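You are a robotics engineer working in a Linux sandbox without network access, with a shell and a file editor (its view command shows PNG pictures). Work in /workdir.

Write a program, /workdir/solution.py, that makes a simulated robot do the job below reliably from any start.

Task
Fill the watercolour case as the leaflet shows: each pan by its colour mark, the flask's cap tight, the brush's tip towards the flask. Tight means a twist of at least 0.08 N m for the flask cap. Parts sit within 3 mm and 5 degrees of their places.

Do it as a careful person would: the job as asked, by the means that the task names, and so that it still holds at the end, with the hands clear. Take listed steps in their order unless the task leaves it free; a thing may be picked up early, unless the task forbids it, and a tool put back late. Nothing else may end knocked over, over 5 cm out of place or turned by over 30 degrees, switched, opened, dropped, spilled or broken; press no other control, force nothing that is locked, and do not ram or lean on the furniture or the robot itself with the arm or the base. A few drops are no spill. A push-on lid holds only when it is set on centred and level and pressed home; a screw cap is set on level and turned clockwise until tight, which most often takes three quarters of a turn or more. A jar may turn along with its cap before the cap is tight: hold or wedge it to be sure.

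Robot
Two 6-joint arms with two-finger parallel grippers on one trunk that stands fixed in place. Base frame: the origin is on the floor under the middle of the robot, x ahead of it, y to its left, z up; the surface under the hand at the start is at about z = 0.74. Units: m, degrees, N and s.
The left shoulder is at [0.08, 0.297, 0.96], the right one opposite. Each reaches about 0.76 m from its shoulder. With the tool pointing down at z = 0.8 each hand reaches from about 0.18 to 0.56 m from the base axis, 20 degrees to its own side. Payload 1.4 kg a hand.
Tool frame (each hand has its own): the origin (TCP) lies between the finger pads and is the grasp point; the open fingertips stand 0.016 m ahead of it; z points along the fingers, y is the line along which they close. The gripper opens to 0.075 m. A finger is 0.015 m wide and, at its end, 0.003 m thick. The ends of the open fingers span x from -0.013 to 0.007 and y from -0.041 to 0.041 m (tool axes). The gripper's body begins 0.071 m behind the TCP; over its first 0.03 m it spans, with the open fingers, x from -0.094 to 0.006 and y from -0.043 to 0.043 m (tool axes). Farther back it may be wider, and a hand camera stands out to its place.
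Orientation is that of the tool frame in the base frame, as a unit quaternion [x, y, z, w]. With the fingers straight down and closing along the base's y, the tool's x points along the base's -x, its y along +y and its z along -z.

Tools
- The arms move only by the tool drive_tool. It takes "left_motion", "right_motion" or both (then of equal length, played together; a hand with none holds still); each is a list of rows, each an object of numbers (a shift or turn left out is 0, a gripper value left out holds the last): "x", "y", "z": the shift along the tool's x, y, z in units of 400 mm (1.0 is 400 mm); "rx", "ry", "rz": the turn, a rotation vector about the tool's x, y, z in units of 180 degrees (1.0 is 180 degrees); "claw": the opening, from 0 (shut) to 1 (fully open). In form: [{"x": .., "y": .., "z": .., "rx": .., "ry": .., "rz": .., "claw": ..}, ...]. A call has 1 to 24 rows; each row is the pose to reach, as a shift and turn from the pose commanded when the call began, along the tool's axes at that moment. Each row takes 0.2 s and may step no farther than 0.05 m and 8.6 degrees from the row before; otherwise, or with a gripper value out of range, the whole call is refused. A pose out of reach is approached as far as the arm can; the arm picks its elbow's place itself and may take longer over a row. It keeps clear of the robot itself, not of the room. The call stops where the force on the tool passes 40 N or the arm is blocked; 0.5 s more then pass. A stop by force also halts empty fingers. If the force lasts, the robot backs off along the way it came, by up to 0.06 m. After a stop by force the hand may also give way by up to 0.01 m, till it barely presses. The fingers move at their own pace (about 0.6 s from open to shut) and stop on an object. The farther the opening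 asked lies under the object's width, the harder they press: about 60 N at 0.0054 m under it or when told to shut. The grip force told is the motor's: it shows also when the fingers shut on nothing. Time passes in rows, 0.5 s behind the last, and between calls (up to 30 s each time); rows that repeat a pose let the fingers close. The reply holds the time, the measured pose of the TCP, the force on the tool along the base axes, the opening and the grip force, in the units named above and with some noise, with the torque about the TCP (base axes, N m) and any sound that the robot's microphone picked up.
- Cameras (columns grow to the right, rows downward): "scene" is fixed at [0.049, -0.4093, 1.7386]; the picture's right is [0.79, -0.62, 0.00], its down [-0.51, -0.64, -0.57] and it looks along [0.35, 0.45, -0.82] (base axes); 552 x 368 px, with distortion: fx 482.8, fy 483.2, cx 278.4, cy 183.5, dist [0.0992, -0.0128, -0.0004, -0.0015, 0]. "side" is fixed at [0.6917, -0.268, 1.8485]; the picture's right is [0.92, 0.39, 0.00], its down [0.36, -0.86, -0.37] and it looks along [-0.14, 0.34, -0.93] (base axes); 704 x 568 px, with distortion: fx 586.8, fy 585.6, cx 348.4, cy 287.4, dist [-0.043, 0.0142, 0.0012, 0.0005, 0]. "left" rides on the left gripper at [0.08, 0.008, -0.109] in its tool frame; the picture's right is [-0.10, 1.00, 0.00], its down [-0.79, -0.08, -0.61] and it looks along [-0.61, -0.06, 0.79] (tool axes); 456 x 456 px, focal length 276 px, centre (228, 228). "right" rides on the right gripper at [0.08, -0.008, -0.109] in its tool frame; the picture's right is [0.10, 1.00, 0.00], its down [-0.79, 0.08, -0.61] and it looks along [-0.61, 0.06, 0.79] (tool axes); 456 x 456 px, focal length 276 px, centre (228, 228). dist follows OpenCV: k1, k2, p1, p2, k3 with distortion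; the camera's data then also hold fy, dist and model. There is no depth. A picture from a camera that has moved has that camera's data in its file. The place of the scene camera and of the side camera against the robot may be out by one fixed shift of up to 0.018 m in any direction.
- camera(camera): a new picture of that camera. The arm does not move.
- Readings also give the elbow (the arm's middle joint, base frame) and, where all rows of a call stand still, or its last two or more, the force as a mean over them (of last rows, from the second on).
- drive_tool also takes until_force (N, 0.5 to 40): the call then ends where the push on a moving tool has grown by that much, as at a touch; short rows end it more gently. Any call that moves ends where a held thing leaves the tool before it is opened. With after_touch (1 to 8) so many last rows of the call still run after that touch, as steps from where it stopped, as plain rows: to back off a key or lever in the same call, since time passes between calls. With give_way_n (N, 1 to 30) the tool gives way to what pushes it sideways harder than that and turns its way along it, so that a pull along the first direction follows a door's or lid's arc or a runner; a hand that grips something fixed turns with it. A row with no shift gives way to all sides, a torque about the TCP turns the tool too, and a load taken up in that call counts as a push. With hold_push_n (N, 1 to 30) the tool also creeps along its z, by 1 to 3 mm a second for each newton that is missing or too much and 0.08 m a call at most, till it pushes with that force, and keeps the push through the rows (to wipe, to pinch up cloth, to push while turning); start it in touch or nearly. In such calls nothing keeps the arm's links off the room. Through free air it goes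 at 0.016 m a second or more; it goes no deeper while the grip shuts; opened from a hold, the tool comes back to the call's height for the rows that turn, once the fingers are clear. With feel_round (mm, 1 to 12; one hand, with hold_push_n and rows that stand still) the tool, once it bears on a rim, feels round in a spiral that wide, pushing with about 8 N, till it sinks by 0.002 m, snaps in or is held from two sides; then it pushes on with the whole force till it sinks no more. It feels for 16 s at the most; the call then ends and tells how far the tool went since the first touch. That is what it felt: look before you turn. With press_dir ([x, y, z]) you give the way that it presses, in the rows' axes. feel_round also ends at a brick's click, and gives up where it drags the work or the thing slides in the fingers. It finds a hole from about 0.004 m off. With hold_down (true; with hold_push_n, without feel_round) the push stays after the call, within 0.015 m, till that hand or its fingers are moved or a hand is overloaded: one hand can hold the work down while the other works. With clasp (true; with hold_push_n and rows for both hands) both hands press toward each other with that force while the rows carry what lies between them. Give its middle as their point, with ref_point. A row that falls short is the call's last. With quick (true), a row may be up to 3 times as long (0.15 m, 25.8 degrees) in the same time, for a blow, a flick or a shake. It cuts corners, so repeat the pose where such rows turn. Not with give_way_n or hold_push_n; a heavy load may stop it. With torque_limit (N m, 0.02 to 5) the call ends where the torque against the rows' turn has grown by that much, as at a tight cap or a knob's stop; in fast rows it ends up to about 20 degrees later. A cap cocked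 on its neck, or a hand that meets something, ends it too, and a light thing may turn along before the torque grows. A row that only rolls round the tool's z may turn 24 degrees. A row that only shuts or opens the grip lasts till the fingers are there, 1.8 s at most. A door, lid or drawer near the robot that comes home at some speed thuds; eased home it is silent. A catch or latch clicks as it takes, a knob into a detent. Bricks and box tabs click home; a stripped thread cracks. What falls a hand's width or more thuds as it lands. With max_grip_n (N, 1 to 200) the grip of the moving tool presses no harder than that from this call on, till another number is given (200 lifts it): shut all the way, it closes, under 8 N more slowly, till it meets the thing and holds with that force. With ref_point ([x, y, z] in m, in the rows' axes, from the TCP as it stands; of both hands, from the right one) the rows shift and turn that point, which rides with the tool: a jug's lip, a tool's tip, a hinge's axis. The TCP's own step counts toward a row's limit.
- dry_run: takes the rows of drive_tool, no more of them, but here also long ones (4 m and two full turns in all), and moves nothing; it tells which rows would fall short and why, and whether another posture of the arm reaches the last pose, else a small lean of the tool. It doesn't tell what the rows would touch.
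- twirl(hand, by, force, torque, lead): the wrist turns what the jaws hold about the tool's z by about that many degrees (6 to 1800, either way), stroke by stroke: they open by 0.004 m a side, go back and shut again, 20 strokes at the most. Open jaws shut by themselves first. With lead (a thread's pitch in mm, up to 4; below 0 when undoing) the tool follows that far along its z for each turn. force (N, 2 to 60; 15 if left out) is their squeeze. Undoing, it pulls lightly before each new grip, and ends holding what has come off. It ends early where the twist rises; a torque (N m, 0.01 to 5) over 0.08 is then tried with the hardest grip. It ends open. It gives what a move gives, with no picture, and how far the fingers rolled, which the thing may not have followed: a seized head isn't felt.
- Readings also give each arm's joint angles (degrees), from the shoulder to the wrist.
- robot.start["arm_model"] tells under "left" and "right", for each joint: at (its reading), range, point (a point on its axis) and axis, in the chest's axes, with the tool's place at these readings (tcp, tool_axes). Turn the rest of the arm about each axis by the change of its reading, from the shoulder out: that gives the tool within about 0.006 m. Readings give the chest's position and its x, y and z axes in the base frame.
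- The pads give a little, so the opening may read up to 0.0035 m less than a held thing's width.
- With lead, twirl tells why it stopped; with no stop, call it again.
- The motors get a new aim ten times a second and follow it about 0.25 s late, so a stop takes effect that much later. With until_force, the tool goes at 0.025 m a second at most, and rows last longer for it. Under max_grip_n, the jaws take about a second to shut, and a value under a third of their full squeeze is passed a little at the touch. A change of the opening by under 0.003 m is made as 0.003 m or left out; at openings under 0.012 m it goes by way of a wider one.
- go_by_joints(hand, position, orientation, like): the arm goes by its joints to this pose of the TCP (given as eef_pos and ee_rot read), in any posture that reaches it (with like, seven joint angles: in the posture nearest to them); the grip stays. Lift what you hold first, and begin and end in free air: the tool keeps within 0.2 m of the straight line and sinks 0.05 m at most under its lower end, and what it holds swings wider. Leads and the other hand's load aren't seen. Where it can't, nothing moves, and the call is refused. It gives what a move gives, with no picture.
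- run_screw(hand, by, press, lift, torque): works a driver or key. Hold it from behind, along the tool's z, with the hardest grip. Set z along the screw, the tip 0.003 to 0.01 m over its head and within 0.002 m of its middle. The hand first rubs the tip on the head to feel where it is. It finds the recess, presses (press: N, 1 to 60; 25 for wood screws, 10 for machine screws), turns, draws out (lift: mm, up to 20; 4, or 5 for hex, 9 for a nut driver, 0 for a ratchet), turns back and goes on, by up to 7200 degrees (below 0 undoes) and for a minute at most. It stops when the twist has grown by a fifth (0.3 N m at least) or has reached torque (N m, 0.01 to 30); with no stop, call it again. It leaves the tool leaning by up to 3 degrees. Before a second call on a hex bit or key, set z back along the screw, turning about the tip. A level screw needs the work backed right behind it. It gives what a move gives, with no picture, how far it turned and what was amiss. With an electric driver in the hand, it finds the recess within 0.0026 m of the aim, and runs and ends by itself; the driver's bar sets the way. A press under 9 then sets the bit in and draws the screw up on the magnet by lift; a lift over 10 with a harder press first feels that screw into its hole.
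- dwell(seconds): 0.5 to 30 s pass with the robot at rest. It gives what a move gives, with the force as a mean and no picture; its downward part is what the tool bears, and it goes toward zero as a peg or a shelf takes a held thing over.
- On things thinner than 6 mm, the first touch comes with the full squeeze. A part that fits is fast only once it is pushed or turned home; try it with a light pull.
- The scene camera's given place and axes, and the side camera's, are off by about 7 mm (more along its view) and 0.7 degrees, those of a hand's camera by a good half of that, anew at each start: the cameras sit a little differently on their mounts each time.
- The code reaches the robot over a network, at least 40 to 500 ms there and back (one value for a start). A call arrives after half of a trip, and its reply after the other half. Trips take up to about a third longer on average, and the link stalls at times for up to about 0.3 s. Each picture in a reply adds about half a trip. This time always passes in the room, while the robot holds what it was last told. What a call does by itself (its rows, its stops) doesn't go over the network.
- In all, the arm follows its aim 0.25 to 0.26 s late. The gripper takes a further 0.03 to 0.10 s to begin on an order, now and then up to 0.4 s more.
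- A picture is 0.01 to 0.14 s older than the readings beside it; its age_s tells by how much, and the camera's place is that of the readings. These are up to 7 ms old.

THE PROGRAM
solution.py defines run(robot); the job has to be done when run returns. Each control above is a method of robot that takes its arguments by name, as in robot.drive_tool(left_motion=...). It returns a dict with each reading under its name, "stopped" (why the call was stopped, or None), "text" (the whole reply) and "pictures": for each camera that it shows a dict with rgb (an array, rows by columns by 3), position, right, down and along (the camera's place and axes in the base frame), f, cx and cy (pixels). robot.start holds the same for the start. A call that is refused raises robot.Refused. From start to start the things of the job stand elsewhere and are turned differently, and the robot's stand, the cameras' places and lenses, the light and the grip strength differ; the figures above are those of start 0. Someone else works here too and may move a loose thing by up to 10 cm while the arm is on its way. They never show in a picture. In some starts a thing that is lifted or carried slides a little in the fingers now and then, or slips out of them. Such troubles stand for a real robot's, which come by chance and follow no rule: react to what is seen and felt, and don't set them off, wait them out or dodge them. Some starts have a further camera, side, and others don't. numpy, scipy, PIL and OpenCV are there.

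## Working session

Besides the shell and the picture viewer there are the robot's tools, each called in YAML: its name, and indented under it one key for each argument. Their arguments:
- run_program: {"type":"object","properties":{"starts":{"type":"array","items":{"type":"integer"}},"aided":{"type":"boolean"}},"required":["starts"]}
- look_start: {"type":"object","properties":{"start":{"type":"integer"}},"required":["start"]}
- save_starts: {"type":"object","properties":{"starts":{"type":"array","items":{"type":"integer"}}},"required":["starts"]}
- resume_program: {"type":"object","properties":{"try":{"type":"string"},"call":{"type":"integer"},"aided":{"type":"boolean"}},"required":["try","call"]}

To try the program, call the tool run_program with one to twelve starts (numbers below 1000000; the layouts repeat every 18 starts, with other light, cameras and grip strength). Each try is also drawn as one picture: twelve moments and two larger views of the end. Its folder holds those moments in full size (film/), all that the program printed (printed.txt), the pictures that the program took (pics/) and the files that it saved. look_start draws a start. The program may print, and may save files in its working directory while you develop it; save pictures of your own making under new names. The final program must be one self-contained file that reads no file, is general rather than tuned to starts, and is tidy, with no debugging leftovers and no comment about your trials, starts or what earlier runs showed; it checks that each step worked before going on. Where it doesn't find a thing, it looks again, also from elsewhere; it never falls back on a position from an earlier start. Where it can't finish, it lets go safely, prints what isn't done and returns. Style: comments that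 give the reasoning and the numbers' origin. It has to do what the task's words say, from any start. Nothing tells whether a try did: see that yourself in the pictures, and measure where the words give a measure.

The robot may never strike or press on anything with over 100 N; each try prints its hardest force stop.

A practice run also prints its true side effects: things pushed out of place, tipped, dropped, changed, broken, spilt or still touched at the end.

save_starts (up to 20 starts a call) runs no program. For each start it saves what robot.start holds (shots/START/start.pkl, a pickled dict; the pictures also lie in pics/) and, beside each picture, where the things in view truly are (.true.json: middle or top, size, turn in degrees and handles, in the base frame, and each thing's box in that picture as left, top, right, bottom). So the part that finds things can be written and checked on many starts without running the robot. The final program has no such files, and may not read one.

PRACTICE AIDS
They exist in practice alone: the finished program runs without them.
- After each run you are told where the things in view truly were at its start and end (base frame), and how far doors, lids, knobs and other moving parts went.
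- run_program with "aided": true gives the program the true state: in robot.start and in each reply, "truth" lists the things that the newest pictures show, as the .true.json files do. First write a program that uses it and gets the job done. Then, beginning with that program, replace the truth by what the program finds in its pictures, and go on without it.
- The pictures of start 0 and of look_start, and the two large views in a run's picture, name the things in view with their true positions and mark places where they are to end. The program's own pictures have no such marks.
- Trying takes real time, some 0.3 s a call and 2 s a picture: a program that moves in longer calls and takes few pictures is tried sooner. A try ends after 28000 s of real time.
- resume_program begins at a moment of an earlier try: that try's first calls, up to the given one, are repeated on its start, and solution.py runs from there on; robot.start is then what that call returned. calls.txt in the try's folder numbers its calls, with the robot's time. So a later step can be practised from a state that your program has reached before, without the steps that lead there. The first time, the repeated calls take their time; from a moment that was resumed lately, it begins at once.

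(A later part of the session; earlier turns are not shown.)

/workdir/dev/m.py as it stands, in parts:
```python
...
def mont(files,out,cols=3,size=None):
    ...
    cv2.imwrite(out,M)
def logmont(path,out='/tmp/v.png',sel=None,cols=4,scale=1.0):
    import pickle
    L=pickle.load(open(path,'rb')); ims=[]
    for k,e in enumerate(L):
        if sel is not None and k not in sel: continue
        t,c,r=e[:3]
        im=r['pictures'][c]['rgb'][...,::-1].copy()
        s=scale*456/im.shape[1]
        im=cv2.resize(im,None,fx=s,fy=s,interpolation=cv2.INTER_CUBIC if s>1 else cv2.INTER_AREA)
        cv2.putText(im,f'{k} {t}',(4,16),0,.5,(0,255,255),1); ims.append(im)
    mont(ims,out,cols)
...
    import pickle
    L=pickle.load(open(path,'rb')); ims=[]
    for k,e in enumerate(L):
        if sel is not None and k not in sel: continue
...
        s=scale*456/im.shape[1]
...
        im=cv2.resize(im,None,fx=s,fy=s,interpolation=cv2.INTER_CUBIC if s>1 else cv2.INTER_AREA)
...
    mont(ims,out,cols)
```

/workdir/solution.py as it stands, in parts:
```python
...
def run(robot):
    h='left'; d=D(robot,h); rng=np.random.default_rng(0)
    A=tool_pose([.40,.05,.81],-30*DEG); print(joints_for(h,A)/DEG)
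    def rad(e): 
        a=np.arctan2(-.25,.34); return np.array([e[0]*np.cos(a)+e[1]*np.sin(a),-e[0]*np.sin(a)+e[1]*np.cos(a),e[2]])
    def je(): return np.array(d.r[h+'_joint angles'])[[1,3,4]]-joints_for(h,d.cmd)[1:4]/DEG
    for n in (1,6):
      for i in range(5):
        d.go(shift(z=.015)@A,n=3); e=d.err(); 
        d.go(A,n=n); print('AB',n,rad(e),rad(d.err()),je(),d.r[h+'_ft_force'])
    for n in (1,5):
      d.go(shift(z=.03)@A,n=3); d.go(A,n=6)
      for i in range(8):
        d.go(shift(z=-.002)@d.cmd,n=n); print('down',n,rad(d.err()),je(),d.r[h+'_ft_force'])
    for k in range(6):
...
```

```bash
cd /workdir; cat runs/009*/printed.txt | head -28; cd dev; cat >> m.py <<'E'
def lm(path,out='/tmp/v.png',sel=None,cols=4,scale=1.0,gain=1.0,crop=None):
    import pickle
    L=pickle.load(open(path,'rb')); ims=[]
    for k,e in enumerate(L):
        if sel is not None and k not in sel: continue
        im=np.clip(e['pic']['rgb'][...,::-1]*float(gain),0,255).astype(np.uint8)
        s=scale*456/im.shape[1]
        if crop: im=im[crop[1]:crop[3],crop[0]:crop[2]]
        im=cv2.resize(im,None,fx=s,fy=s,interpolation=cv2.INTER_CUBIC if s>1 else cv2.INTER_AREA)
        cv2.putText(im,f"{k} {e['tag']}",(4,16),0,.5,(0,255,255),1); ims.append(im)
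    mont(ims,out,cols)
E
python3 -c "
from m import *
lm('../runs/009_start5/log.pkl',gain=1.8)"
```

```text
[-35.73  51.01  70.24  58.75   0.     5.73]
Traceback (most recent call last):
  File "solution.py", line 11, in run
    d.go(shift(z=.015)@A,n=3); e=d.err();
    ~~~~^^^^^^^^^^^^^^^^^^^^^
  File "/workdir/dev/drv.py", line 18, in go
    s.rows([between(s.cmd,T,min(i,n)/n) for i in range(1,n+1+hold)],**kw)
    ~~~~~~^^^^^^^^^^^^^^^^^^^^^^^^^^^^^^^^^^^^^^^^^^^^^^^^^^^^^^^^^^^^^^^
  File "/workdir/dev/drv.py", line 13, in rows
    s.r=s.robot.drive_tool(**{s.h+'_motion':rows},**kw); s.cmd=Ts[-1]
        ~~~~~~~~~~~~~~~~~~^^^^^^^^^^^^^^^^^^^^^^^^^^^^^
Refused: row 1 steps farther than a row can; nothing movedTraceback (most recent call last):
  File "<string>", line 3, in <module>
    lm('../runs/009_start5/log.pkl',gain=1.8)
    ~~^^^^^^^^^^^^^^^^^^^^^^^^^^^^^^^^^^^^^^^
  File "/workdir/dev/m.py", line 35, in lm
    L=pickle.load(open(path,'rb')); ims=[]
                  ~~~~^^^^^^^^^^^
FileNotFoundError: [Errno 2] No such file or directory: '../runs/009_start5/log.pkl'
```

View /tmp/v.png

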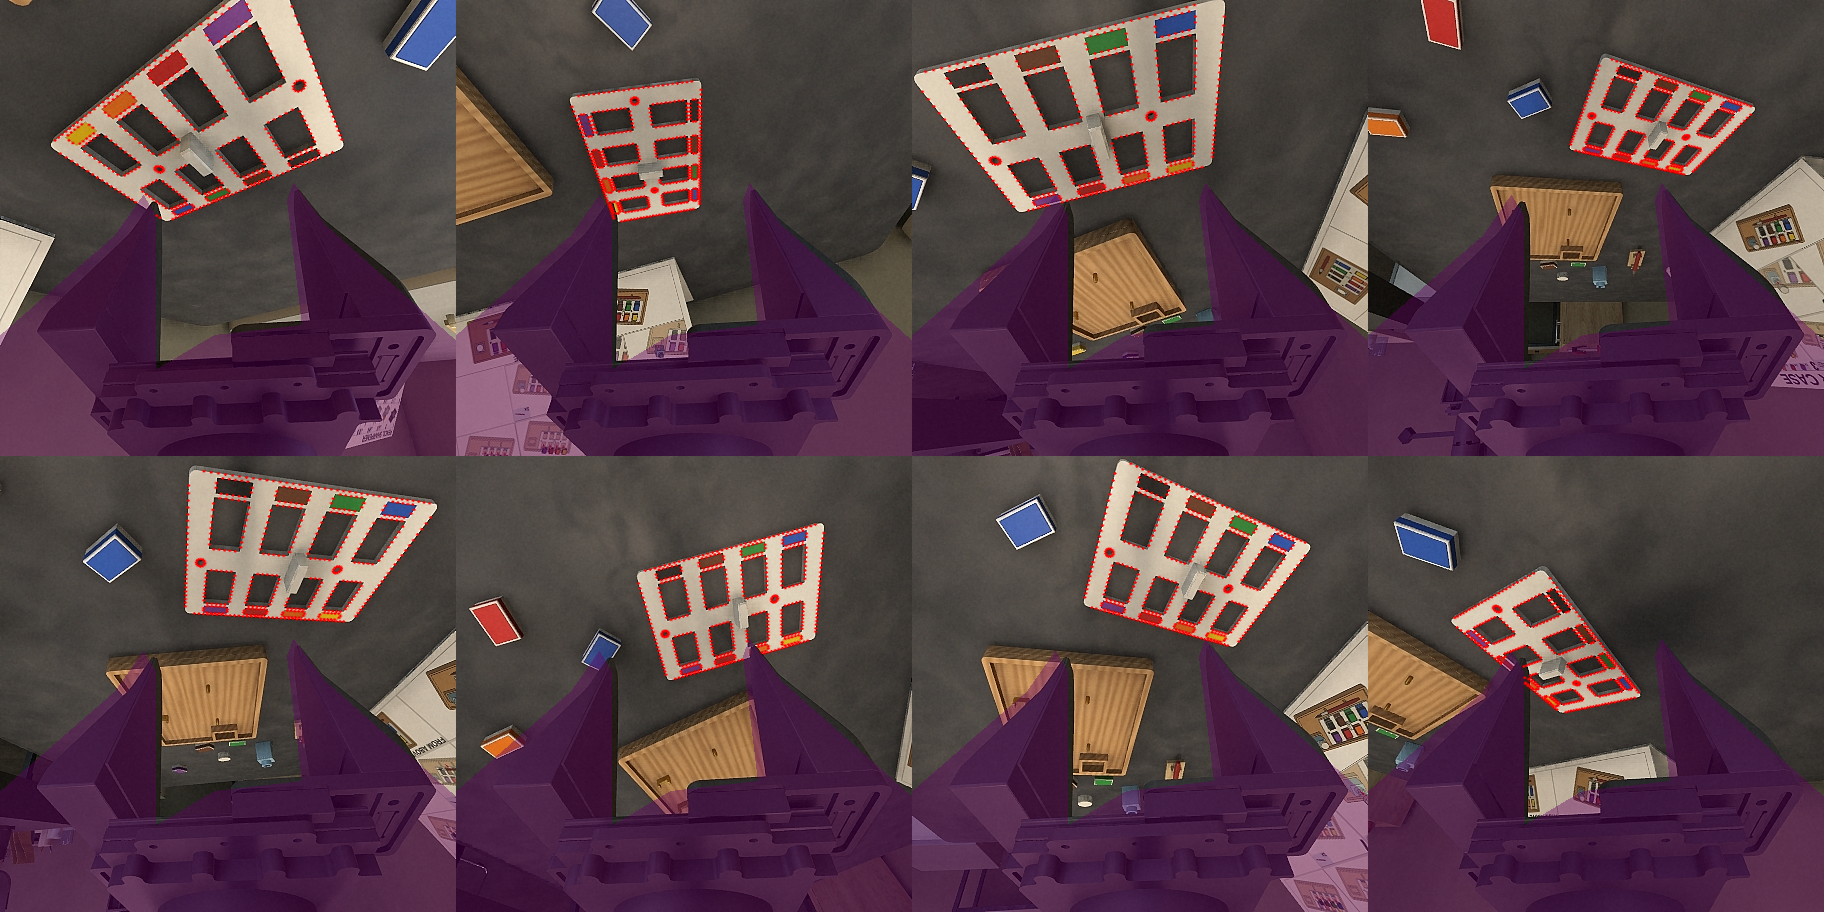

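```bash
cd /workdir; rm /tmp/v.png; sed -i 's/^    for n in (1,6):/    d.go(A)\n    for n in (1,6):/' solution.py
```

```text
(no output)
```

run_program:
  starts: [5]
  aided: true

```text
start 5: the program ran to its end; ended at 124 s after 105 calls; force stops 0; side effects: none; picture: runs/010_start5/film.png
truly, at the start (base frame, m): watercolour case middle [0.49, -0.08, 0.752], turned -90.0 degrees; pan insert middle [0.588, 0.141, 0.751], turned 169.0 degrees; paint pan middle [0.346, -0.254, 0.747], turned -88.0 degrees; paint pan middle [0.323, 0.123, 0.747], turned -91.0 degrees; paint pan middle [0.407, 0.224, 0.747], turned 170.0 degrees; paint pan middle [0.395, -0.422, 0.747], turned 31.0 degrees; paint pan middle [0.461, 0.165, 0.747], turned 120.0 degrees; paint pan middle [0.541, -0.244, 0.747], turned -90.0 degrees; paint pan middle [0.476, -0.263, 0.747], turned -66.0 degrees; paint pan middle [0.335, 0.264, 0.747], turned -139.0 degrees; water flask middle [0.599, -0.305, 0.764], turned -74.0 degrees; wash brush middle [0.671, -0.235, 0.757], turned -79.0 degrees; flask cap middle [0.511, -0.353, 0.747], turned -21.0 degrees
truly, at the end (base frame, m): watercolour case middle [0.49, -0.08, 0.752], turned -90.0 degrees; pan insert middle [0.588, 0.141, 0.751], turned 169.0 degrees; paint pan middle [0.346, -0.254, 0.747], turned -88.0 degrees; paint pan middle [0.323, 0.123, 0.747], turned -91.0 degrees; paint pan middle [0.407, 0.224, 0.747], turned 170.0 degrees; paint pan middle [0.395, -0.422, 0.747], turned 31.0 degrees; paint pan middle [0.461, 0.165, 0.747], turned 120.0 degrees; paint pan middle [0.541, -0.244, 0.747], turned -90.0 degrees; paint pan middle [0.476, -0.263, 0.747], turned -66.0 degrees; paint pan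 middle [0.335, 0.264, 0.747], turned -139.0 degrees; water flask middle [0.599, -0.305, 0.764], turned -74.0 degrees; wash brush middle [0.671, -0.235, 0.757], turned -79.0 degrees; flask cap middle [0.511, -0.353, 0.747], turned -21.0 degrees; brush rest middle [0.669, -0.227, 0.748], turned -79.0 degrees
 -0.34  0.05] [0.3, -1.4, 2.4]
AB 1 [-2.46 -0.2  -4.8 ] [ 4.13 -0.56  6.8 ] [-0.61 -0.64  0.25] [1.4, -0.5, 1.8]
AB 1 [-2.6  -0.18 -5.4 ] [ 2.88 -0.37  5.3 ] [-0.71 -0.14 -0.05] [1.2, -1.4, 1.8]
AB 1 [-2.   -0.48 -4.1 ] [ 5.74 -0.37  7.6 ] [-0.61 -0.94  0.25] [0.6, -0.4, 2.1]
AB 6 [-2.96 -0.19 -5.  ] [2.62 0.32 5.8 ] [-0.61 -0.34  0.15] [0.4, -1.2, 2.0]
AB 6 [-3.03 -0.61 -5.5 ] [ 3.97 -0.68  6.3 ] [-0.51 -0.64  0.25] [1.3, -0.5, 1.3]
AB 6 [-1.86 -0.5  -3.8 ] [ 2.54 -0.24  5.6 ] [-0.51 -0.54  0.45] [-0.9, 0.3, 0.0]
AB 6 [-1.52 -0.13 -3.7 ] [ 4.27 -0.58  6.5 ] [-0.41 -0.94  0.45] [-0.3, 0.9, 1.2]
AB 6 [-2.97 -1.19 -5.7 ] [ 2.04 -0.24  3.6 ] [-0.41 -0.14  0.05] [-1.7, -0.2, 1.2]
down 1 [ 3.19 -0.63  5.5 ] [-0.57 -0.52  0.19] [1.7, -0.8, 1.2]
down 1 [ 2.33 -1.14  4.8 ] [-0.63 -0.1   0.03] [-3.3, 2.3, 1.5]
down 1 [ 2.89 -0.73  6.1 ] [-0.69 -0.28  0.17] [0.5, 0.6, 0.4]
down 1 [ 2.96 -0.31  5.7 ] [-0.56 -0.45  0.21] [-0.8, 0.2, 0.9]
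down 1 [ 3.19 -1.13  5.8 ] [-0.43 -0.62  0.34] [-3.3, 2.1, 1.8]
down 1 [ 4.05 -0.62  6.4 ] [-0.5  -0.68  0.37] [0.1, -1.1, 1.5]
down 1 [ 3.74 -0.36  5.2 ] [-0.27 -0.84  0.4 ] [0.0, 0.9, 1.8]
down 1 [ 3.12 -0.19  5.8 ] [-0.54 -0.59  0.33] [-0.1, -0.4, 1.0]
down 5 [ 2.48 -0.16  6.1 ] [-0.67 -0.32  0.29] [-1.9, 1.1, 1.6]
down 5 [ 2.64 -0.05  5.6 ] [-0.73 -0.1   0.03] [1.7, -1.3, 0.7]
down 5 [2.68 0.23 5.5 ] [-0.59 -0.28  0.17] [-2.0, 0.0, 0.7]
down 5 [ 2.24 -0.34  6.1 ] [-0.76 -0.15  0.11] [0.4, 0.0, 1.3]
down 5 [ 2.9  -0.23  6.2 ] [-0.73 -0.32  0.14] [0.6, -0.7, 0.0]
down 5 [2.74 0.15 6.8 ] [-0.8  -0.28  0.17] [-0.8, -0.3, 1.2]
down 5 [ 1.94 -0.44  6.4 ] [-0.67 -0.44  0.5 ] [-2.1, 1.2, 0.5]
down 5 [ 1.88 -0.36  5.5 ] [-0.74  0.01  0.03] [-0.6, -0.3, 1.4]
loop [[3.6, 0.7, 7.3], [-0.5, 0.9, 4.6], [-2.3, -0.1, 3.1], [-0.5, -0.2, 3.8], [-0.0, -0.1, 3.3], [-0.1, -0.3, 3.3]] -> [ 0.7 -0.6  1.8]
loop [[3.8, 0.8, 8.0], [-2.4, 0.5, 3.9], [-0.9, 0.1, 3.0], [-0.8, 0.0, 3.1], [1.2, 0.0, 3.1], [1.3, -0.2, 3.2]] -> [-0.1 -0.6 -0.7]
loop [[3.2, -0.5, 8.3], [-1.9, -0.8, 4.5], [-1.0, -0.5, 3.7], [0.1, 0.5, 3.8], [0.2, 0.4, 3.8], [0.2, 0.3, 3.4]] -> [1.7 0.4 1.2]
loop [[3.2, 2.4, 5.4], [-0.4, 0.1, 3.1], [-0.6, -0.0, 3.3], [-0.6, -0.0, 3.1], [-0.9, 0.1, 3.1], [-0.9, -0.1, 2.9]] -> [ 0.8 -0.5  0.5]
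loop [[3.6, -0.6, 6.2], [-0.9, -0.3, 3.4], [-1.2, 0.5, 2.9], [-1.4, 0.3, 2.8], [-0.5, 0.2, 3.6], [0.1, -0.2, 2.2]] -> [0.5 0.2 0.7]
loop [[2.2, 0.4, 7.0], [-2.7, 0.7, 3.3], [0.7, 0.7, 3.4], [0.7, 0.6, 3.4], [1.4, -0.1, 3.0], [0.5, 0.2, 1.5]] -> [-2.6  0.2 -4.2]
```

```bash
cd /workdir; cat runs/010*/printed.txt | head -18; cd dev; python3 -c "
from m import *
lm('../runs/010_start5/log.pkl',gain=1.8)"
```

```text
[-35.73  51.01  70.24  58.75   0.     5.73]
AB 1 [-0.36  0.48 -1.5 ] [ 1.76 -0.2   5.6 ] [-0.71 -0.14  0.15] [1.4, -1.1, 0.4]
AB 1 [-3.55 -0.75 -4.8 ] [ 3.47 -0.67  6.2 ] [-0.61 -0.34  0.05] [0.3, -1.4, 2.4]
AB 1 [-2.46 -0.2  -4.8 ] [ 4.13 -0.56  6.8 ] [-0.61 -0.64  0.25] [1.4, -0.5, 1.8]
AB 1 [-2.6  -0.18 -5.4 ] [ 2.88 -0.37  5.3 ] [-0.71 -0.14 -0.05] [1.2, -1.4, 1.8]
AB 1 [-2.   -0.48 -4.1 ] [ 5.74 -0.37  7.6 ] [-0.61 -0.94  0.25] [0.6, -0.4, 2.1]
AB 6 [-2.96 -0.19 -5.  ] [2.62 0.32 5.8 ] [-0.61 -0.34  0.15] [0.4, -1.2, 2.0]
AB 6 [-3.03 -0.61 -5.5 ] [ 3.97 -0.68  6.3 ] [-0.51 -0.64  0.25] [1.3, -0.5, 1.3]
AB 6 [-1.86 -0.5  -3.8 ] [ 2.54 -0.24  5.6 ] [-0.51 -0.54  0.45] [-0.9, 0.3, 0.0]
AB 6 [-1.52 -0.13 -3.7 ] [ 4.27 -0.58  6.5 ] [-0.41 -0.94  0.45] [-0.3, 0.9, 1.2]
AB 6 [-2.97 -1.19 -5.7 ] [ 2.04 -0.24  3.6 ] [-0.41 -0.14  0.05] [-1.7, -0.2, 1.2]
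down 1 [ 3.19 -0.63  5.5 ] [-0.57 -0.52  0.19] [1.7, -0.8, 1.2]
down 1 [ 2.33 -1.14  4.8 ] [-0.63 -0.1   0.03] [-3.3, 2.3, 1.5]
down 1 [ 2.89 -0.73  6.1 ] [-0.69 -0.28  0.17] [0.5, 0.6, 0.4]
down 1 [ 2.96 -0.31  5.7 ] [-0.56 -0.45  0.21] [-0.8, 0.2, 0.9]
down 1 [ 3.19 -1.13  5.8 ] [-0.43 -0.62  0.34] [-3.3, 2.1, 1.8]
down 1 [ 4.05 -0.62  6.4 ] [-0.5  -0.68  0.37] [0.1, -1.1, 1.5]
down 1 [ 3.74 -0.36  5.2 ] [-0.27 -0.84  0.4 ] [0.0, 0.9, 1.8]
```

View /tmp/v.png

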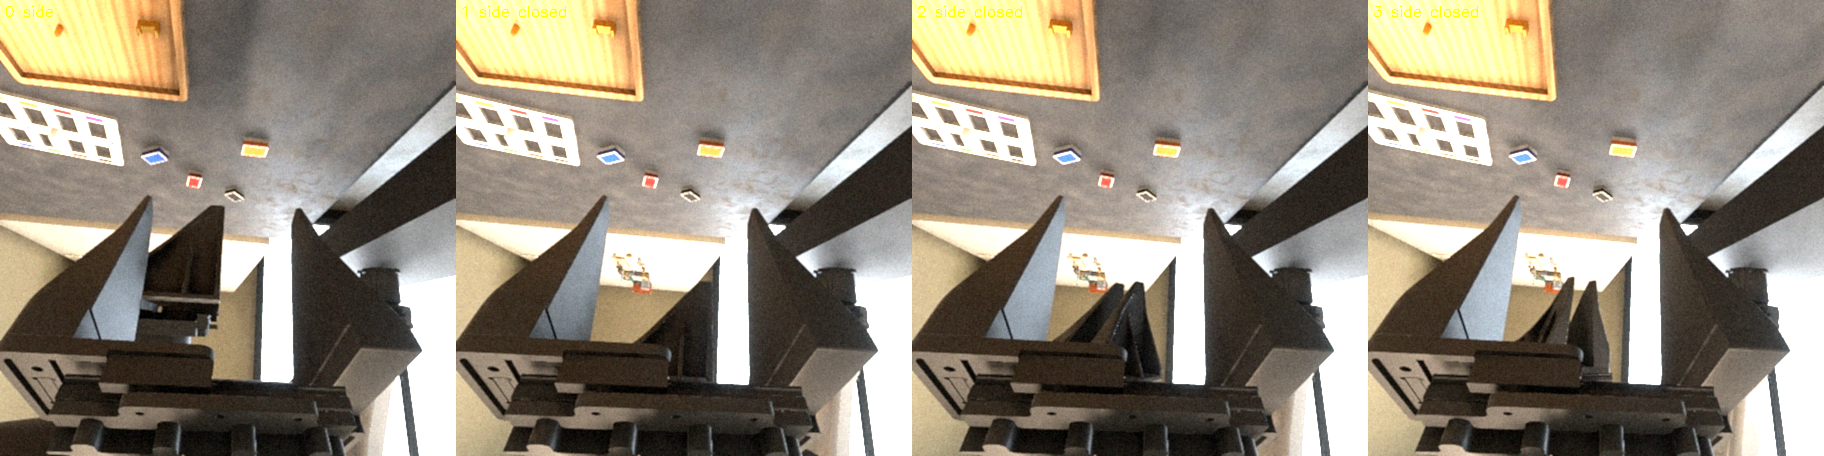

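```bash
cd /workdir; ls; ls parts dev runs; wc -l parts/*.py dev/*.py
```

```text
dev
parts
pics
runs
shots
solution.py
start0
dev:
__pycache__
a.py
build.sh
drv.py
id1.py
id2.py
id3.py
id5.pkl
kin0.py
lib.py
m.py
meas1.py
simple.py
t1.py

parts:
p1_geom.py
p2_vision.py
p3_models.py

runs:
002_start12
003_start12
004_start12
005_start12
006_start12
007_start1
007_start5
008_start5
009_start5
010_start5
  150 parts/p1_geom.py
  232 parts/p2_vision.py
   23 parts/p3_models.py
   10 dev/a.py
   27 dev/drv.py
   20 dev/id1.py
   44 dev/id2.py
   10 dev/id3.py
   17 dev/kin0.py
  405 dev/lib.py
   43 dev/m.py
   47 dev/meas1.py
   35 dev/simple.py
   18 dev/t1.py
 1081 total
```

```bash
cd /workdir; cat parts/p1_geom.py parts/p2_vision.py parts/p3_models.py
```

```text
import itertools

import cv2
import numpy as np
from scipy.optimize import least_squares, linear_sum_assignment
from scipy.spatial.transform import Rotation

MM = 1e-3
DEG = np.pi / 180
UP = np.array([0.0, 0.0, 1.0])


# ---------------------------------------------------------------- poses (4 x 4 matrices)

def pose(R=None, p=(0, 0, 0)):
    T = np.eye(4)
    if R is not None:
        T[:3, :3] = R
    T[:3, 3] = p
    return T


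def shift(x=0.0, y=0.0, z=0.0):
    return pose(None, (x, y, z))


def turn(axis, angle):
    """Turn about the x, y or z axis."""
    i, j = {'x': (1, 2), 'y': (2, 0), 'z': (0, 1)}[axis]
    T = np.eye(4)
    T[i, i] = T[j, j] = np.cos(angle)
    T[j, i] = np.sin(angle)
    T[i, j] = -T[j, i]
    return T


def flat(x, y, z, yaw):
    """Pose of a thing that stands level."""
    return shift(x, y, z) @ turn('z', yaw)


def inv(T):
    return pose(T[:3, :3].T, -T[:3, :3].T @ T[:3, 3])


def apply(T, points):
    return np.asarray(points) @ T[:3, :3].T + T[:3, 3]


def from_vec(v):
    """Pose from a shift and a rotation vector."""
    return pose(cv2.Rodrigues(np.array(v[3:6], float))[0], v[:3])


def to_vec(T):
    return np.r_[T[:3, 3], Rotation.from_matrix(T[:3, :3]).as_rotvec()]


def yaw_of(T):
    return np.arctan2(T[1, 0] - T[0, 1], T[0, 0] + T[1, 1])


def tilt_of(T):
    return np.arccos(np.clip(T[2, 2], -1, 1))


def wrap(angle, period=2 * np.pi):
    return (angle + period / 2) % period - period / 2


def norm(v):
    return np.linalg.norm(v, axis=-1)


def unit(v):
    v = np.asarray(v, float)
    return v / np.maximum(norm(v), 1e-12)[..., None]


def between(A, B, share):
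    """The pose a share of the way from A to B."""
    return A @ from_vec(share * to_vec(inv(A) @ B))


# ---------------------------------------------------------------- the arms' geometry
# Link sizes and joint ranges are those of robot.start["arm_model"]. The six angles are: azimuth,
# shoulder, elbow, wrist pitch, wrist yaw and roll, with the same sense for both arms.

ARM_BASE = {'left': np.array([0.06, 0.3, 0.96]), 'right': np.array([0.06, -0.3, 0.96])}
SHOULDER_OUT, UPPER_ARM, FOREARM, WRIST_LINK = 0.02, 0.264, (0.245, 0.06), 0.074
TCP_OUT, TCP_AHEAD = 0.044, 0.1663       # the TCP from where the last two axes cross
FINGERS_DOWN = pose(np.diag([-1.0, 1.0, -1.0]))
JOINT_LOW = np.array([-140, -88, 14, -88, -88, -118]) * DEG    # the elbow is straight at 14 degrees
JOINT_HIGH = np.array([140, 118, 175, 88, 88, 118]) * DEG


def joint_frames(side, q):
    """Frames at the six joints and of the tool."""
    links = [pose(None, ARM_BASE[side]) @ turn('z', q[0]),
             shift(SHOULDER_OUT) @ turn('y', q[1]),
             shift(z=UPPER_ARM) @ turn('y', q[2] - np.pi / 2),
             shift(FOREARM[0], 0, FOREARM[1]) @ turn('y', q[3] - np.pi / 2),
             shift(z=-WRIST_LINK) @ turn('x', q[4]),
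             turn('z', q[5]),
             shift(-TCP_OUT, 0, -TCP_AHEAD) @ FINGERS_DOWN]
    return list(itertools.accumulate(links, np.matmul))


def forward(side, q):
    return joint_frames(side, q)[-1]


def jacobian(side, q):
    """Shift of the TCP and turn of the tool (base axes) for each joint."""
    frames = joint_frames(side, q)
    axes = np.array([F[:3, k] for F, k in zip(frames, (2, 1, 1, 1, 0, 2))])
    levers = frames[-1][:3, 3] - np.array([F[:3, 3] for F in frames[:6]])
    return np.hstack([np.cross(axes, levers), axes]).T


def joints_for(side, T):
    """Joint angles for one tool pose or a stack of them; NaN beyond the arm's length."""
    x, z = T[..., :3, 0], T[..., :3, 2]
    wrist = T[..., :3, 3] - TCP_OUT * x - TCP_AHEAD * z - ARM_BASE[side]
    azimuth = np.arctan2(wrist[..., 1], wrist[..., 0])
    c, s = np.cos(azimuth), np.sin(azimuth)
    wrist_yaw = np.arcsin(np.clip(c * z[..., 1] - s * z[..., 0], -1, 1))
    pitch = np.arctan2(-(c * z[..., 0] + s * z[..., 1]), -z[..., 2])
    out = np.hypot(wrist[..., 0], wrist[..., 1]) - SHOULDER_OUT + WRIST_LINK * np.sin(pitch)
    up = wrist[..., 2] + WRIST_LINK * np.cos(pitch)
    forearm = np.hypot(*FOREARM)
    with np.errstate(invalid='ignore'):
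        bend = np.arccos((out ** 2 + up ** 2 - UPPER_ARM ** 2 - forearm ** 2) / (2 * UPPER_ARM * forearm))
    shoulder = np.arctan2(out, up) - np.arctan2(forearm * np.sin(bend), UPPER_ARM + forearm * np.cos(bend))
    elbow = bend + np.arctan2(FOREARM[1], FOREARM[0])
    ahead = np.stack([c * np.cos(pitch), s * np.cos(pitch), -np.sin(pitch)], -1)
    roll = np.arctan2(-(ahead * T[..., :3, 1]).sum(-1), -(ahead * x).sum(-1))
    return np.stack([azimuth, shoulder, elbow, pitch - shoulder - elbow + np.pi, wrist_yaw, roll], -1)


def joint_margin(side, T):
    """Angle to the nearest joint limit; negative where the pose is out of reach."""
    q = joints_for(side, T)
    return np.nan_to_num(np.minimum(q - JOINT_LOW, JOINT_HIGH - q).min(-1), nan=-1.0)


def tool_pose(p, heading, lean=0.0, side_lean=0.0):
    """Fingers down with the camera behind them as seen along heading; lean swings the tips ahead."""
    return flat(*p, heading) @ turn('y', -lean) @ turn('x', side_lean) @ FINGERS_DOWN


# ---------------------------------------------------------------- pictures and edge fitting

# Mixes of red, green and blue in which a thing stands out from what is round it.
CHANNELS = {'grey': (0.33, 0.34, 0.33), 'red': (1.0, 0.0, 0.0), 'blue': (0.0, 0.25, 0.75),
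            'cold': (-1.0, 0.0, 1.0), 'crimson': (1.0, -1.0, 0.0)}


class Picture:
    """One camera picture with its lens; points are given in the camera's own frame."""

    def __init__(self, data):
        self.rgb = np.asarray(data['rgb'], np.float32)
        axes = np.array([data['right'], data['down'], data['along']], float).T
        self.given = pose(Rotation.from_matrix(axes).as_matrix(), data['position'])
        self.focal = np.array([data['f'], data.get('fy', data['f'])], float)
        self.centre = np.array([data['cx'], data['cy']], float) - 0.5     # pixel middles are whole numbers here
        self.dist = np.array(data.get('dist', np.zeros(5)), float)
        self.clear = np.ones(self.rgb.shape[:2], np.uint8)               # 0 where the robot hides the view
        self._channels = {}

    def channel(self, name):
        if name not in self._channels:
            self._channels[name] = (self.rgb.min(2) if name == 'white'
                                    else self.rgb @ np.array(CHANNELS[name], np.float32))
        return self._channels[name]

    def project(self, points):
        xy = points[..., :2] / np.maximum(points[..., 2:], 1e-3)
        if self.dist.any():
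            k1, k2, p1, p2, k3 = self.dist
            x, y = xy[..., 0], xy[..., 1]
            r2 = np.minimum(x * x + y * y, 1.5)      # the polynomial folds back far outside the picture
            grow = 1 + r2 * (k1 + r2 * (k2 + r2 * k3))
            xy = np.stack([x * grow + 2 * p1 * x * y + p2 * (r2 + 2 * x * x),
                           y * grow + 2 * p2 * x * y + p1 * (r2 + 2 * y * y)], -1)
        return xy * self.focal + self.centre

    def rays(self, pixels):
        pixels = np.asarray(pixels, float)
        xy = (pixels - self.centre) / self.focal
        for _ in range(6 if self.dist.any() else 0):
            xy = xy + (pixels - self.project(np.insert(xy, 2, 1.0, -1))) / self.focal
        return np.insert(xy, 2, 1.0, -1)

    def sees(self, points, border=3):
        pixels = self.project(points)
        size = np.array(self.clear.shape[::-1])
        inside = (points[..., 2] > 0.02) & (pixels >= border).all(-1) & (pixels <= size - 1 - border).all(-1)
        at = np.clip(np.rint(pixels), 0, size - 1).astype(int)
        return inside & (self.clear[at[..., 1], at[..., 0]] > 0)

    def cover(self, points, margin=2):
        """Mark the outline of a convex body as hidden."""
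        hull = cv2.convexHull(np.rint(np.clip(self.project(points), -3000, 3000)).astype(np.int32))
        cv2.fillConvexPoly(self.clear, hull, 0)
        cv2.polylines(self.clear, [hull], True, 0, 2 * margin + 1)

    def colour(self, points):
        """Median colour at those of the points that are in view, or None."""
        points = points[self.sees(points, 1)]
        return np.median(sample(self.rgb, self.project(points)[None])[0], 0) if len(points) else None


def sample(image, pixels, how=cv2.INTER_LINEAR):
    return cv2.remap(image, np.asarray(pixels, np.float32), None, how, borderMode=cv2.BORDER_REPLICATE)


class Edges:
    """Points on a thing's edges, each with the edge's direction, the way to its brighter side,
    the channel in which that holds and a label for the part that it belongs to."""

    def __init__(self):
        self.rows, self.boxes = [], []

    def line(self, a, b, bright, channel, part='', step=3 * MM, trim=1.5 * MM):
        a, b = np.array(a, float), np.array(b, float)
        along, length = unit(b - a), norm(b - a) - 2 * trim
        count = max(2, int(round(length / step)))
        for s in (np.arange(count) + 0.5) / count:
            self.rows.append((a + along * (trim + s * length), along, np.array(bright, float), channel, part))
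        return self

    def rectangle(self, centre, half, inside_bright, channel, part='', **spacing):
        centre, sign = np.array(centre, float), -1.0 if inside_bright else 1.0
        for out in ((1, 0, 0), (-1, 0, 0), (0, 1, 0), (0, -1, 0)):
            middle = centre + np.multiply(out, (*half, 0))
            reach = np.cross(UP, out) * (*half, 0)
            self.line(middle - reach, middle + reach, sign * np.array(out), channel, part, **spacing)
        return self

    def circle(self, centre, radius, inside_bright, channel, part='', count=32, keep=lambda out: True):
        for angle in np.arange(count) * 2 * np.pi / count:
            out = np.array([np.cos(angle), np.sin(angle), 0.0])
            if keep(out):
                self.rows.append((centre + radius * out, np.cross(UP, out), -out if inside_bright else out,
                                  channel, part))
        return self

    def box(self, centre, half):
        """A solid part that can hide edges."""
        self.boxes.append((np.array(centre, float), np.array(half, float)))
        return self

    def done(self):
        self.points, self.along, self.bright, self.channels, self.parts = map(np.array, zip(*self.rows))
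        return self

    def unhidden(self, eye):
        """Which points can be seen from eye (in the thing's frame) past the thing's own solid parts."""
        seen = np.ones(len(self.points), bool)
        ray = unit(eye - self.points) + 1e-9
        for centre, half in self.boxes:
            a, b = (centre - half - self.points) / ray, (centre + half - self.points) / ray
            enter, leave = np.minimum(a, b).max(1), np.maximum(a, b).min(1)
            seen &= ~((leave > enter) & (leave > 2 * MM))
        return seen


def box_corners(centre, half):
    return np.array(centre) + np.array(list(itertools.product((-1, 1), repeat=3))) * half


def edge_pixels(picture, T, edges):
    """For a thing at T in the camera's frame: the edge points in view, their pixels and their normals."""
    points = apply(T, edges.points)
    index = np.flatnonzero(picture.sees(points) & edges.unhidden(inv(T)[:3, 3]))
    points = points[index]
    pixels = picture.project(points)
    along = unit(picture.project(points + 0.1 * MM * edges.along[index] @ T[:3, :3].T) - pixels)
    normal = along[:, ::-1] * (1, -1)
    bright = picture.project(points + 0.1 * MM * edges.bright[index] @ T[:3, :3].T) - pixels
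    return index, pixels, normal * np.where((bright * normal).sum(1) < 0, -1, 1)[:, None]


def find_steps(picture, channels, pixels, normal, reach):
    """Offset along each normal of the clearest dark-to-bright step within reach pixels, and its slope."""
    offsets = np.arange(-reach - 1.0, reach + 1.01, 0.25)
    line = pixels[:, None] + offsets[:, None] * normal[:, None]
    along = (normal[:, ::-1] * (1, -1))[:, None]
    profile = np.zeros(line.shape[:2], np.float32)
    for name in set(channels):
        rows = channels == name
        for aside in (-1.0, 0.0, 1.0):
            profile[rows] += sample(picture.channel(name), line[rows] + aside * along[rows], cv2.INTER_CUBIC) / 3
    slope = profile[:, 4:] - profile[:, :-4]            # grey levels over one pixel
    offsets, middle = offsets[3:-3], slope[:, 1:-1]
    peak = (middle >= slope[:, :-2]) & (middle > slope[:, 2:])
    best = np.argmax(np.where(peak, middle, 0) * np.exp(-0.5 * (offsets / reach) ** 2), 1)
    rows = np.arange(len(best))
    low, top, high = slope[rows, best], slope[rows, best + 1], slope[rows, best + 2]
    fine = np.clip(0.5 * (high - low) / np.maximum(2 * top - low - high, 1e-6), -1, 1)
    return offsets[best] + 0.25 * fine, np.where(peak[rows, best], top, 0)


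class Fit:
    """A thing's pose T in a camera's frame, with the share of its edge points in view that agree."""

    def __init__(self, T, information=None, count=0, share=0.0, rms=9.0, parts=None):
        self.T, self.information, self.count, self.share, self.rms = T, information, count, share, rms
        self.parts = parts or {}


def fit_edges(picture, model, T, sigma, reaches=(6, 4, 2.5, 1.5, 1.5), prior=None, least_slope=4.0):
    """Move the pose T till the model's edges lie on the picture's. model(eye) gives the Edges; sigma
    tells how far (shift and turn, in the thing's axes) the pose may plausibly lie from the prior."""
    prior = T if prior is None else prior
    stiffness = np.diag(1 / np.square(sigma))
    for reach in reaches:
        edges = model(inv(T)[:3, 3])
        index, pixels, normal = edge_pixels(picture, T, edges)
        if len(index) < 8:
            return Fit(T)
        offset, slope = find_steps(picture, edges.channels[index], pixels, normal, reach)
        goal, points = pixels + offset[:, None] * normal, edges.points[index]
        trust = np.clip(slope / (4 * least_slope), 0, 1) * (slope > least_slope)
        noise = max(0.25, reach / 4 - 0.15)        # pixels; a quarter pixel is the scatter on a clean edge
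        for _ in range(4):
            pixels = picture.project(apply(T, points))
            miss = ((goal - pixels) * normal).sum(1)
            moves = [np.broadcast_to(e, points.shape) for e in np.eye(3)] + [np.cross(e, points) for e in np.eye(3)]
            J = np.stack([((picture.project(apply(T, points + 1e-6 * move)) - pixels) * normal).sum(1) / 1e-6
                          for move in moves], 1)
            weight = trust / (1 + (miss / (1.5 * noise)) ** 2) ** 2 / noise ** 2
            information = J.T @ (J * weight[:, None])
            T = T @ from_vec(np.linalg.solve(information + stiffness,
                                             J.T @ (weight * miss) + stiffness @ to_vec(inv(T) @ prior)))
    good = (slope > least_slope) & (abs(miss) < 0.8)
    parts = {part: (good[edges.parts[index] == part].sum(), (edges.parts[index] == part).sum())
             for part in set(edges.parts[index])}
    rms = np.sqrt(np.mean(miss[good] ** 2)) if good.any() else 9.0
    return Fit(T, information, good.sum(), good.mean(), rms, parts)


def search_edges(picture, model, T, span, yaws=(0.0,), step=2 * MM, keep=3):
    """The best few poses on a grid round T in the thing's own plane, by the edges' slope in a blurred picture."""
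    edges = model(inv(T)[:3, 3])
    blur = max(0.8, 0.6 * step * picture.focal[0] / norm(T[:3, 3]))
    slopes = {}
    for name in set(edges.channels):
        smooth = cv2.GaussianBlur(picture.channel(name), (0, 0), blur)
        slope = np.dstack([cv2.Sobel(smooth, cv2.CV_32F, 1, 0), cv2.Sobel(smooth, cv2.CV_32F, 0, 1)]) * blur / 8
        slopes[name] = slope / (norm(slope)[..., None] + 6.0) * picture.clear[..., None]   # faint edges count too
    ticks = np.arange(-np.ceil(span / step), np.ceil(span / step) + 0.5) * step
    shifts = np.array([(x, y, 0.0) for x in ticks for y in ticks])
    found = []
    for yaw in yaws:
        turned = T @ turn('z', yaw)
        edges = model(inv(turned)[:3, 3])
        index = np.flatnonzero(edges.unhidden(inv(turned)[:3, 3]))
        index = index[np.unique(np.linspace(0, len(index) - 1, 160).astype(int))]
        points = apply(turned, edges.points[index]) + (shifts @ T[:3, :3].T)[:, None]
        pixels = picture.project(points)
        along = unit(picture.project(points + 0.1 * MM * edges.along[index] @ turned[:3, :3].T) - pixels)
        normal = along[..., ::-1] * (1, -1)
        bright = picture.project(points + 0.1 * MM * edges.bright[index] @ turned[:3, :3].T) - pixels
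        normal *= np.sign((bright * normal).sum(-1))[..., None]
        agree = np.zeros(pixels.shape[:2])
        for name, slope in slopes.items():
            columns = edges.channels[index] == name
            if columns.any():
                agree[:, columns] = (sample(slope, pixels[:, columns]) * normal[:, columns]).sum(-1)
        seen = picture.sees(points)
        score = ((agree * seen).sum(1) / (seen.sum(1) + 0.25 * len(index))).reshape(len(ticks), -1).astype(np.float32)
        peaks = np.flatnonzero(score >= cv2.dilate(score, np.ones((3, 3))))
        found += [(score.flat[k], yaw, shifts[k]) for k in peaks[np.argsort(-score.flat[peaks])[:keep]]]
    best = []
    for _, yaw, move in sorted(found, key=lambda entry: -entry[0]):
        if len(best) < keep and all(norm(move - m) > 2.5 * step or abs(wrap(yaw - y)) > 20 * DEG for y, m in best):
            best.append((yaw, move))
    return [T @ flat(*move, yaw) for yaw, move in best]


# ---------------------------------------------------------------- the kit, measured in close pictures
# Each thing's frame has its origin under its middle, on the surface that it stands on.

INSERT_HALF, PLATE = (80 * MM, 54 * MM), 6 * MM
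POCKETS = [(x * MM, y * MM) for y in (25, -25) for x in (-54, -18, 18, 54)]
POCKET_HALF = (11 * MM, 16.5 * MM)
MARK_Y, MARK_HALF = 48 * MM, (10.5 * MM, 4 * MM)
HOLES, HOLE_RADIUS = [(-36 * MM, -1 * MM), (70 * MM, 3 * MM)], 3.1 * MM
TAB_HALF, TAB_TOP = (4 * MM, 12 * MM), 22 * MM


def insert_edges():
    edges = Edges().rectangle((0, 0, PLATE), INSERT_HALF, True, 'blue', 'outline', trim=6 * MM, step=4 * MM)
    for x, y in POCKETS:
        edges.rectangle((x, y, PLATE), POCKET_HALF, False, 'blue', 'pockets', step=4 * MM)
        edges.rectangle((x, np.sign(y) * MARK_Y, PLATE + 0.3 * MM), MARK_HALF, False, 'white', 'marks', step=4 * MM)
    for x, y in HOLES:
        edges.circle((x, y, PLATE), HOLE_RADIUS, False, 'blue', 'holes', 12)
    return edges.box((0, 0, (TAB_TOP + PLATE) / 2), (TAB_HALF[0] + MM, TAB_HALF[1] + MM, (TAB_TOP - PLATE) / 2 + MM)).done()


INSERT_EDGES = insert_edges()
```

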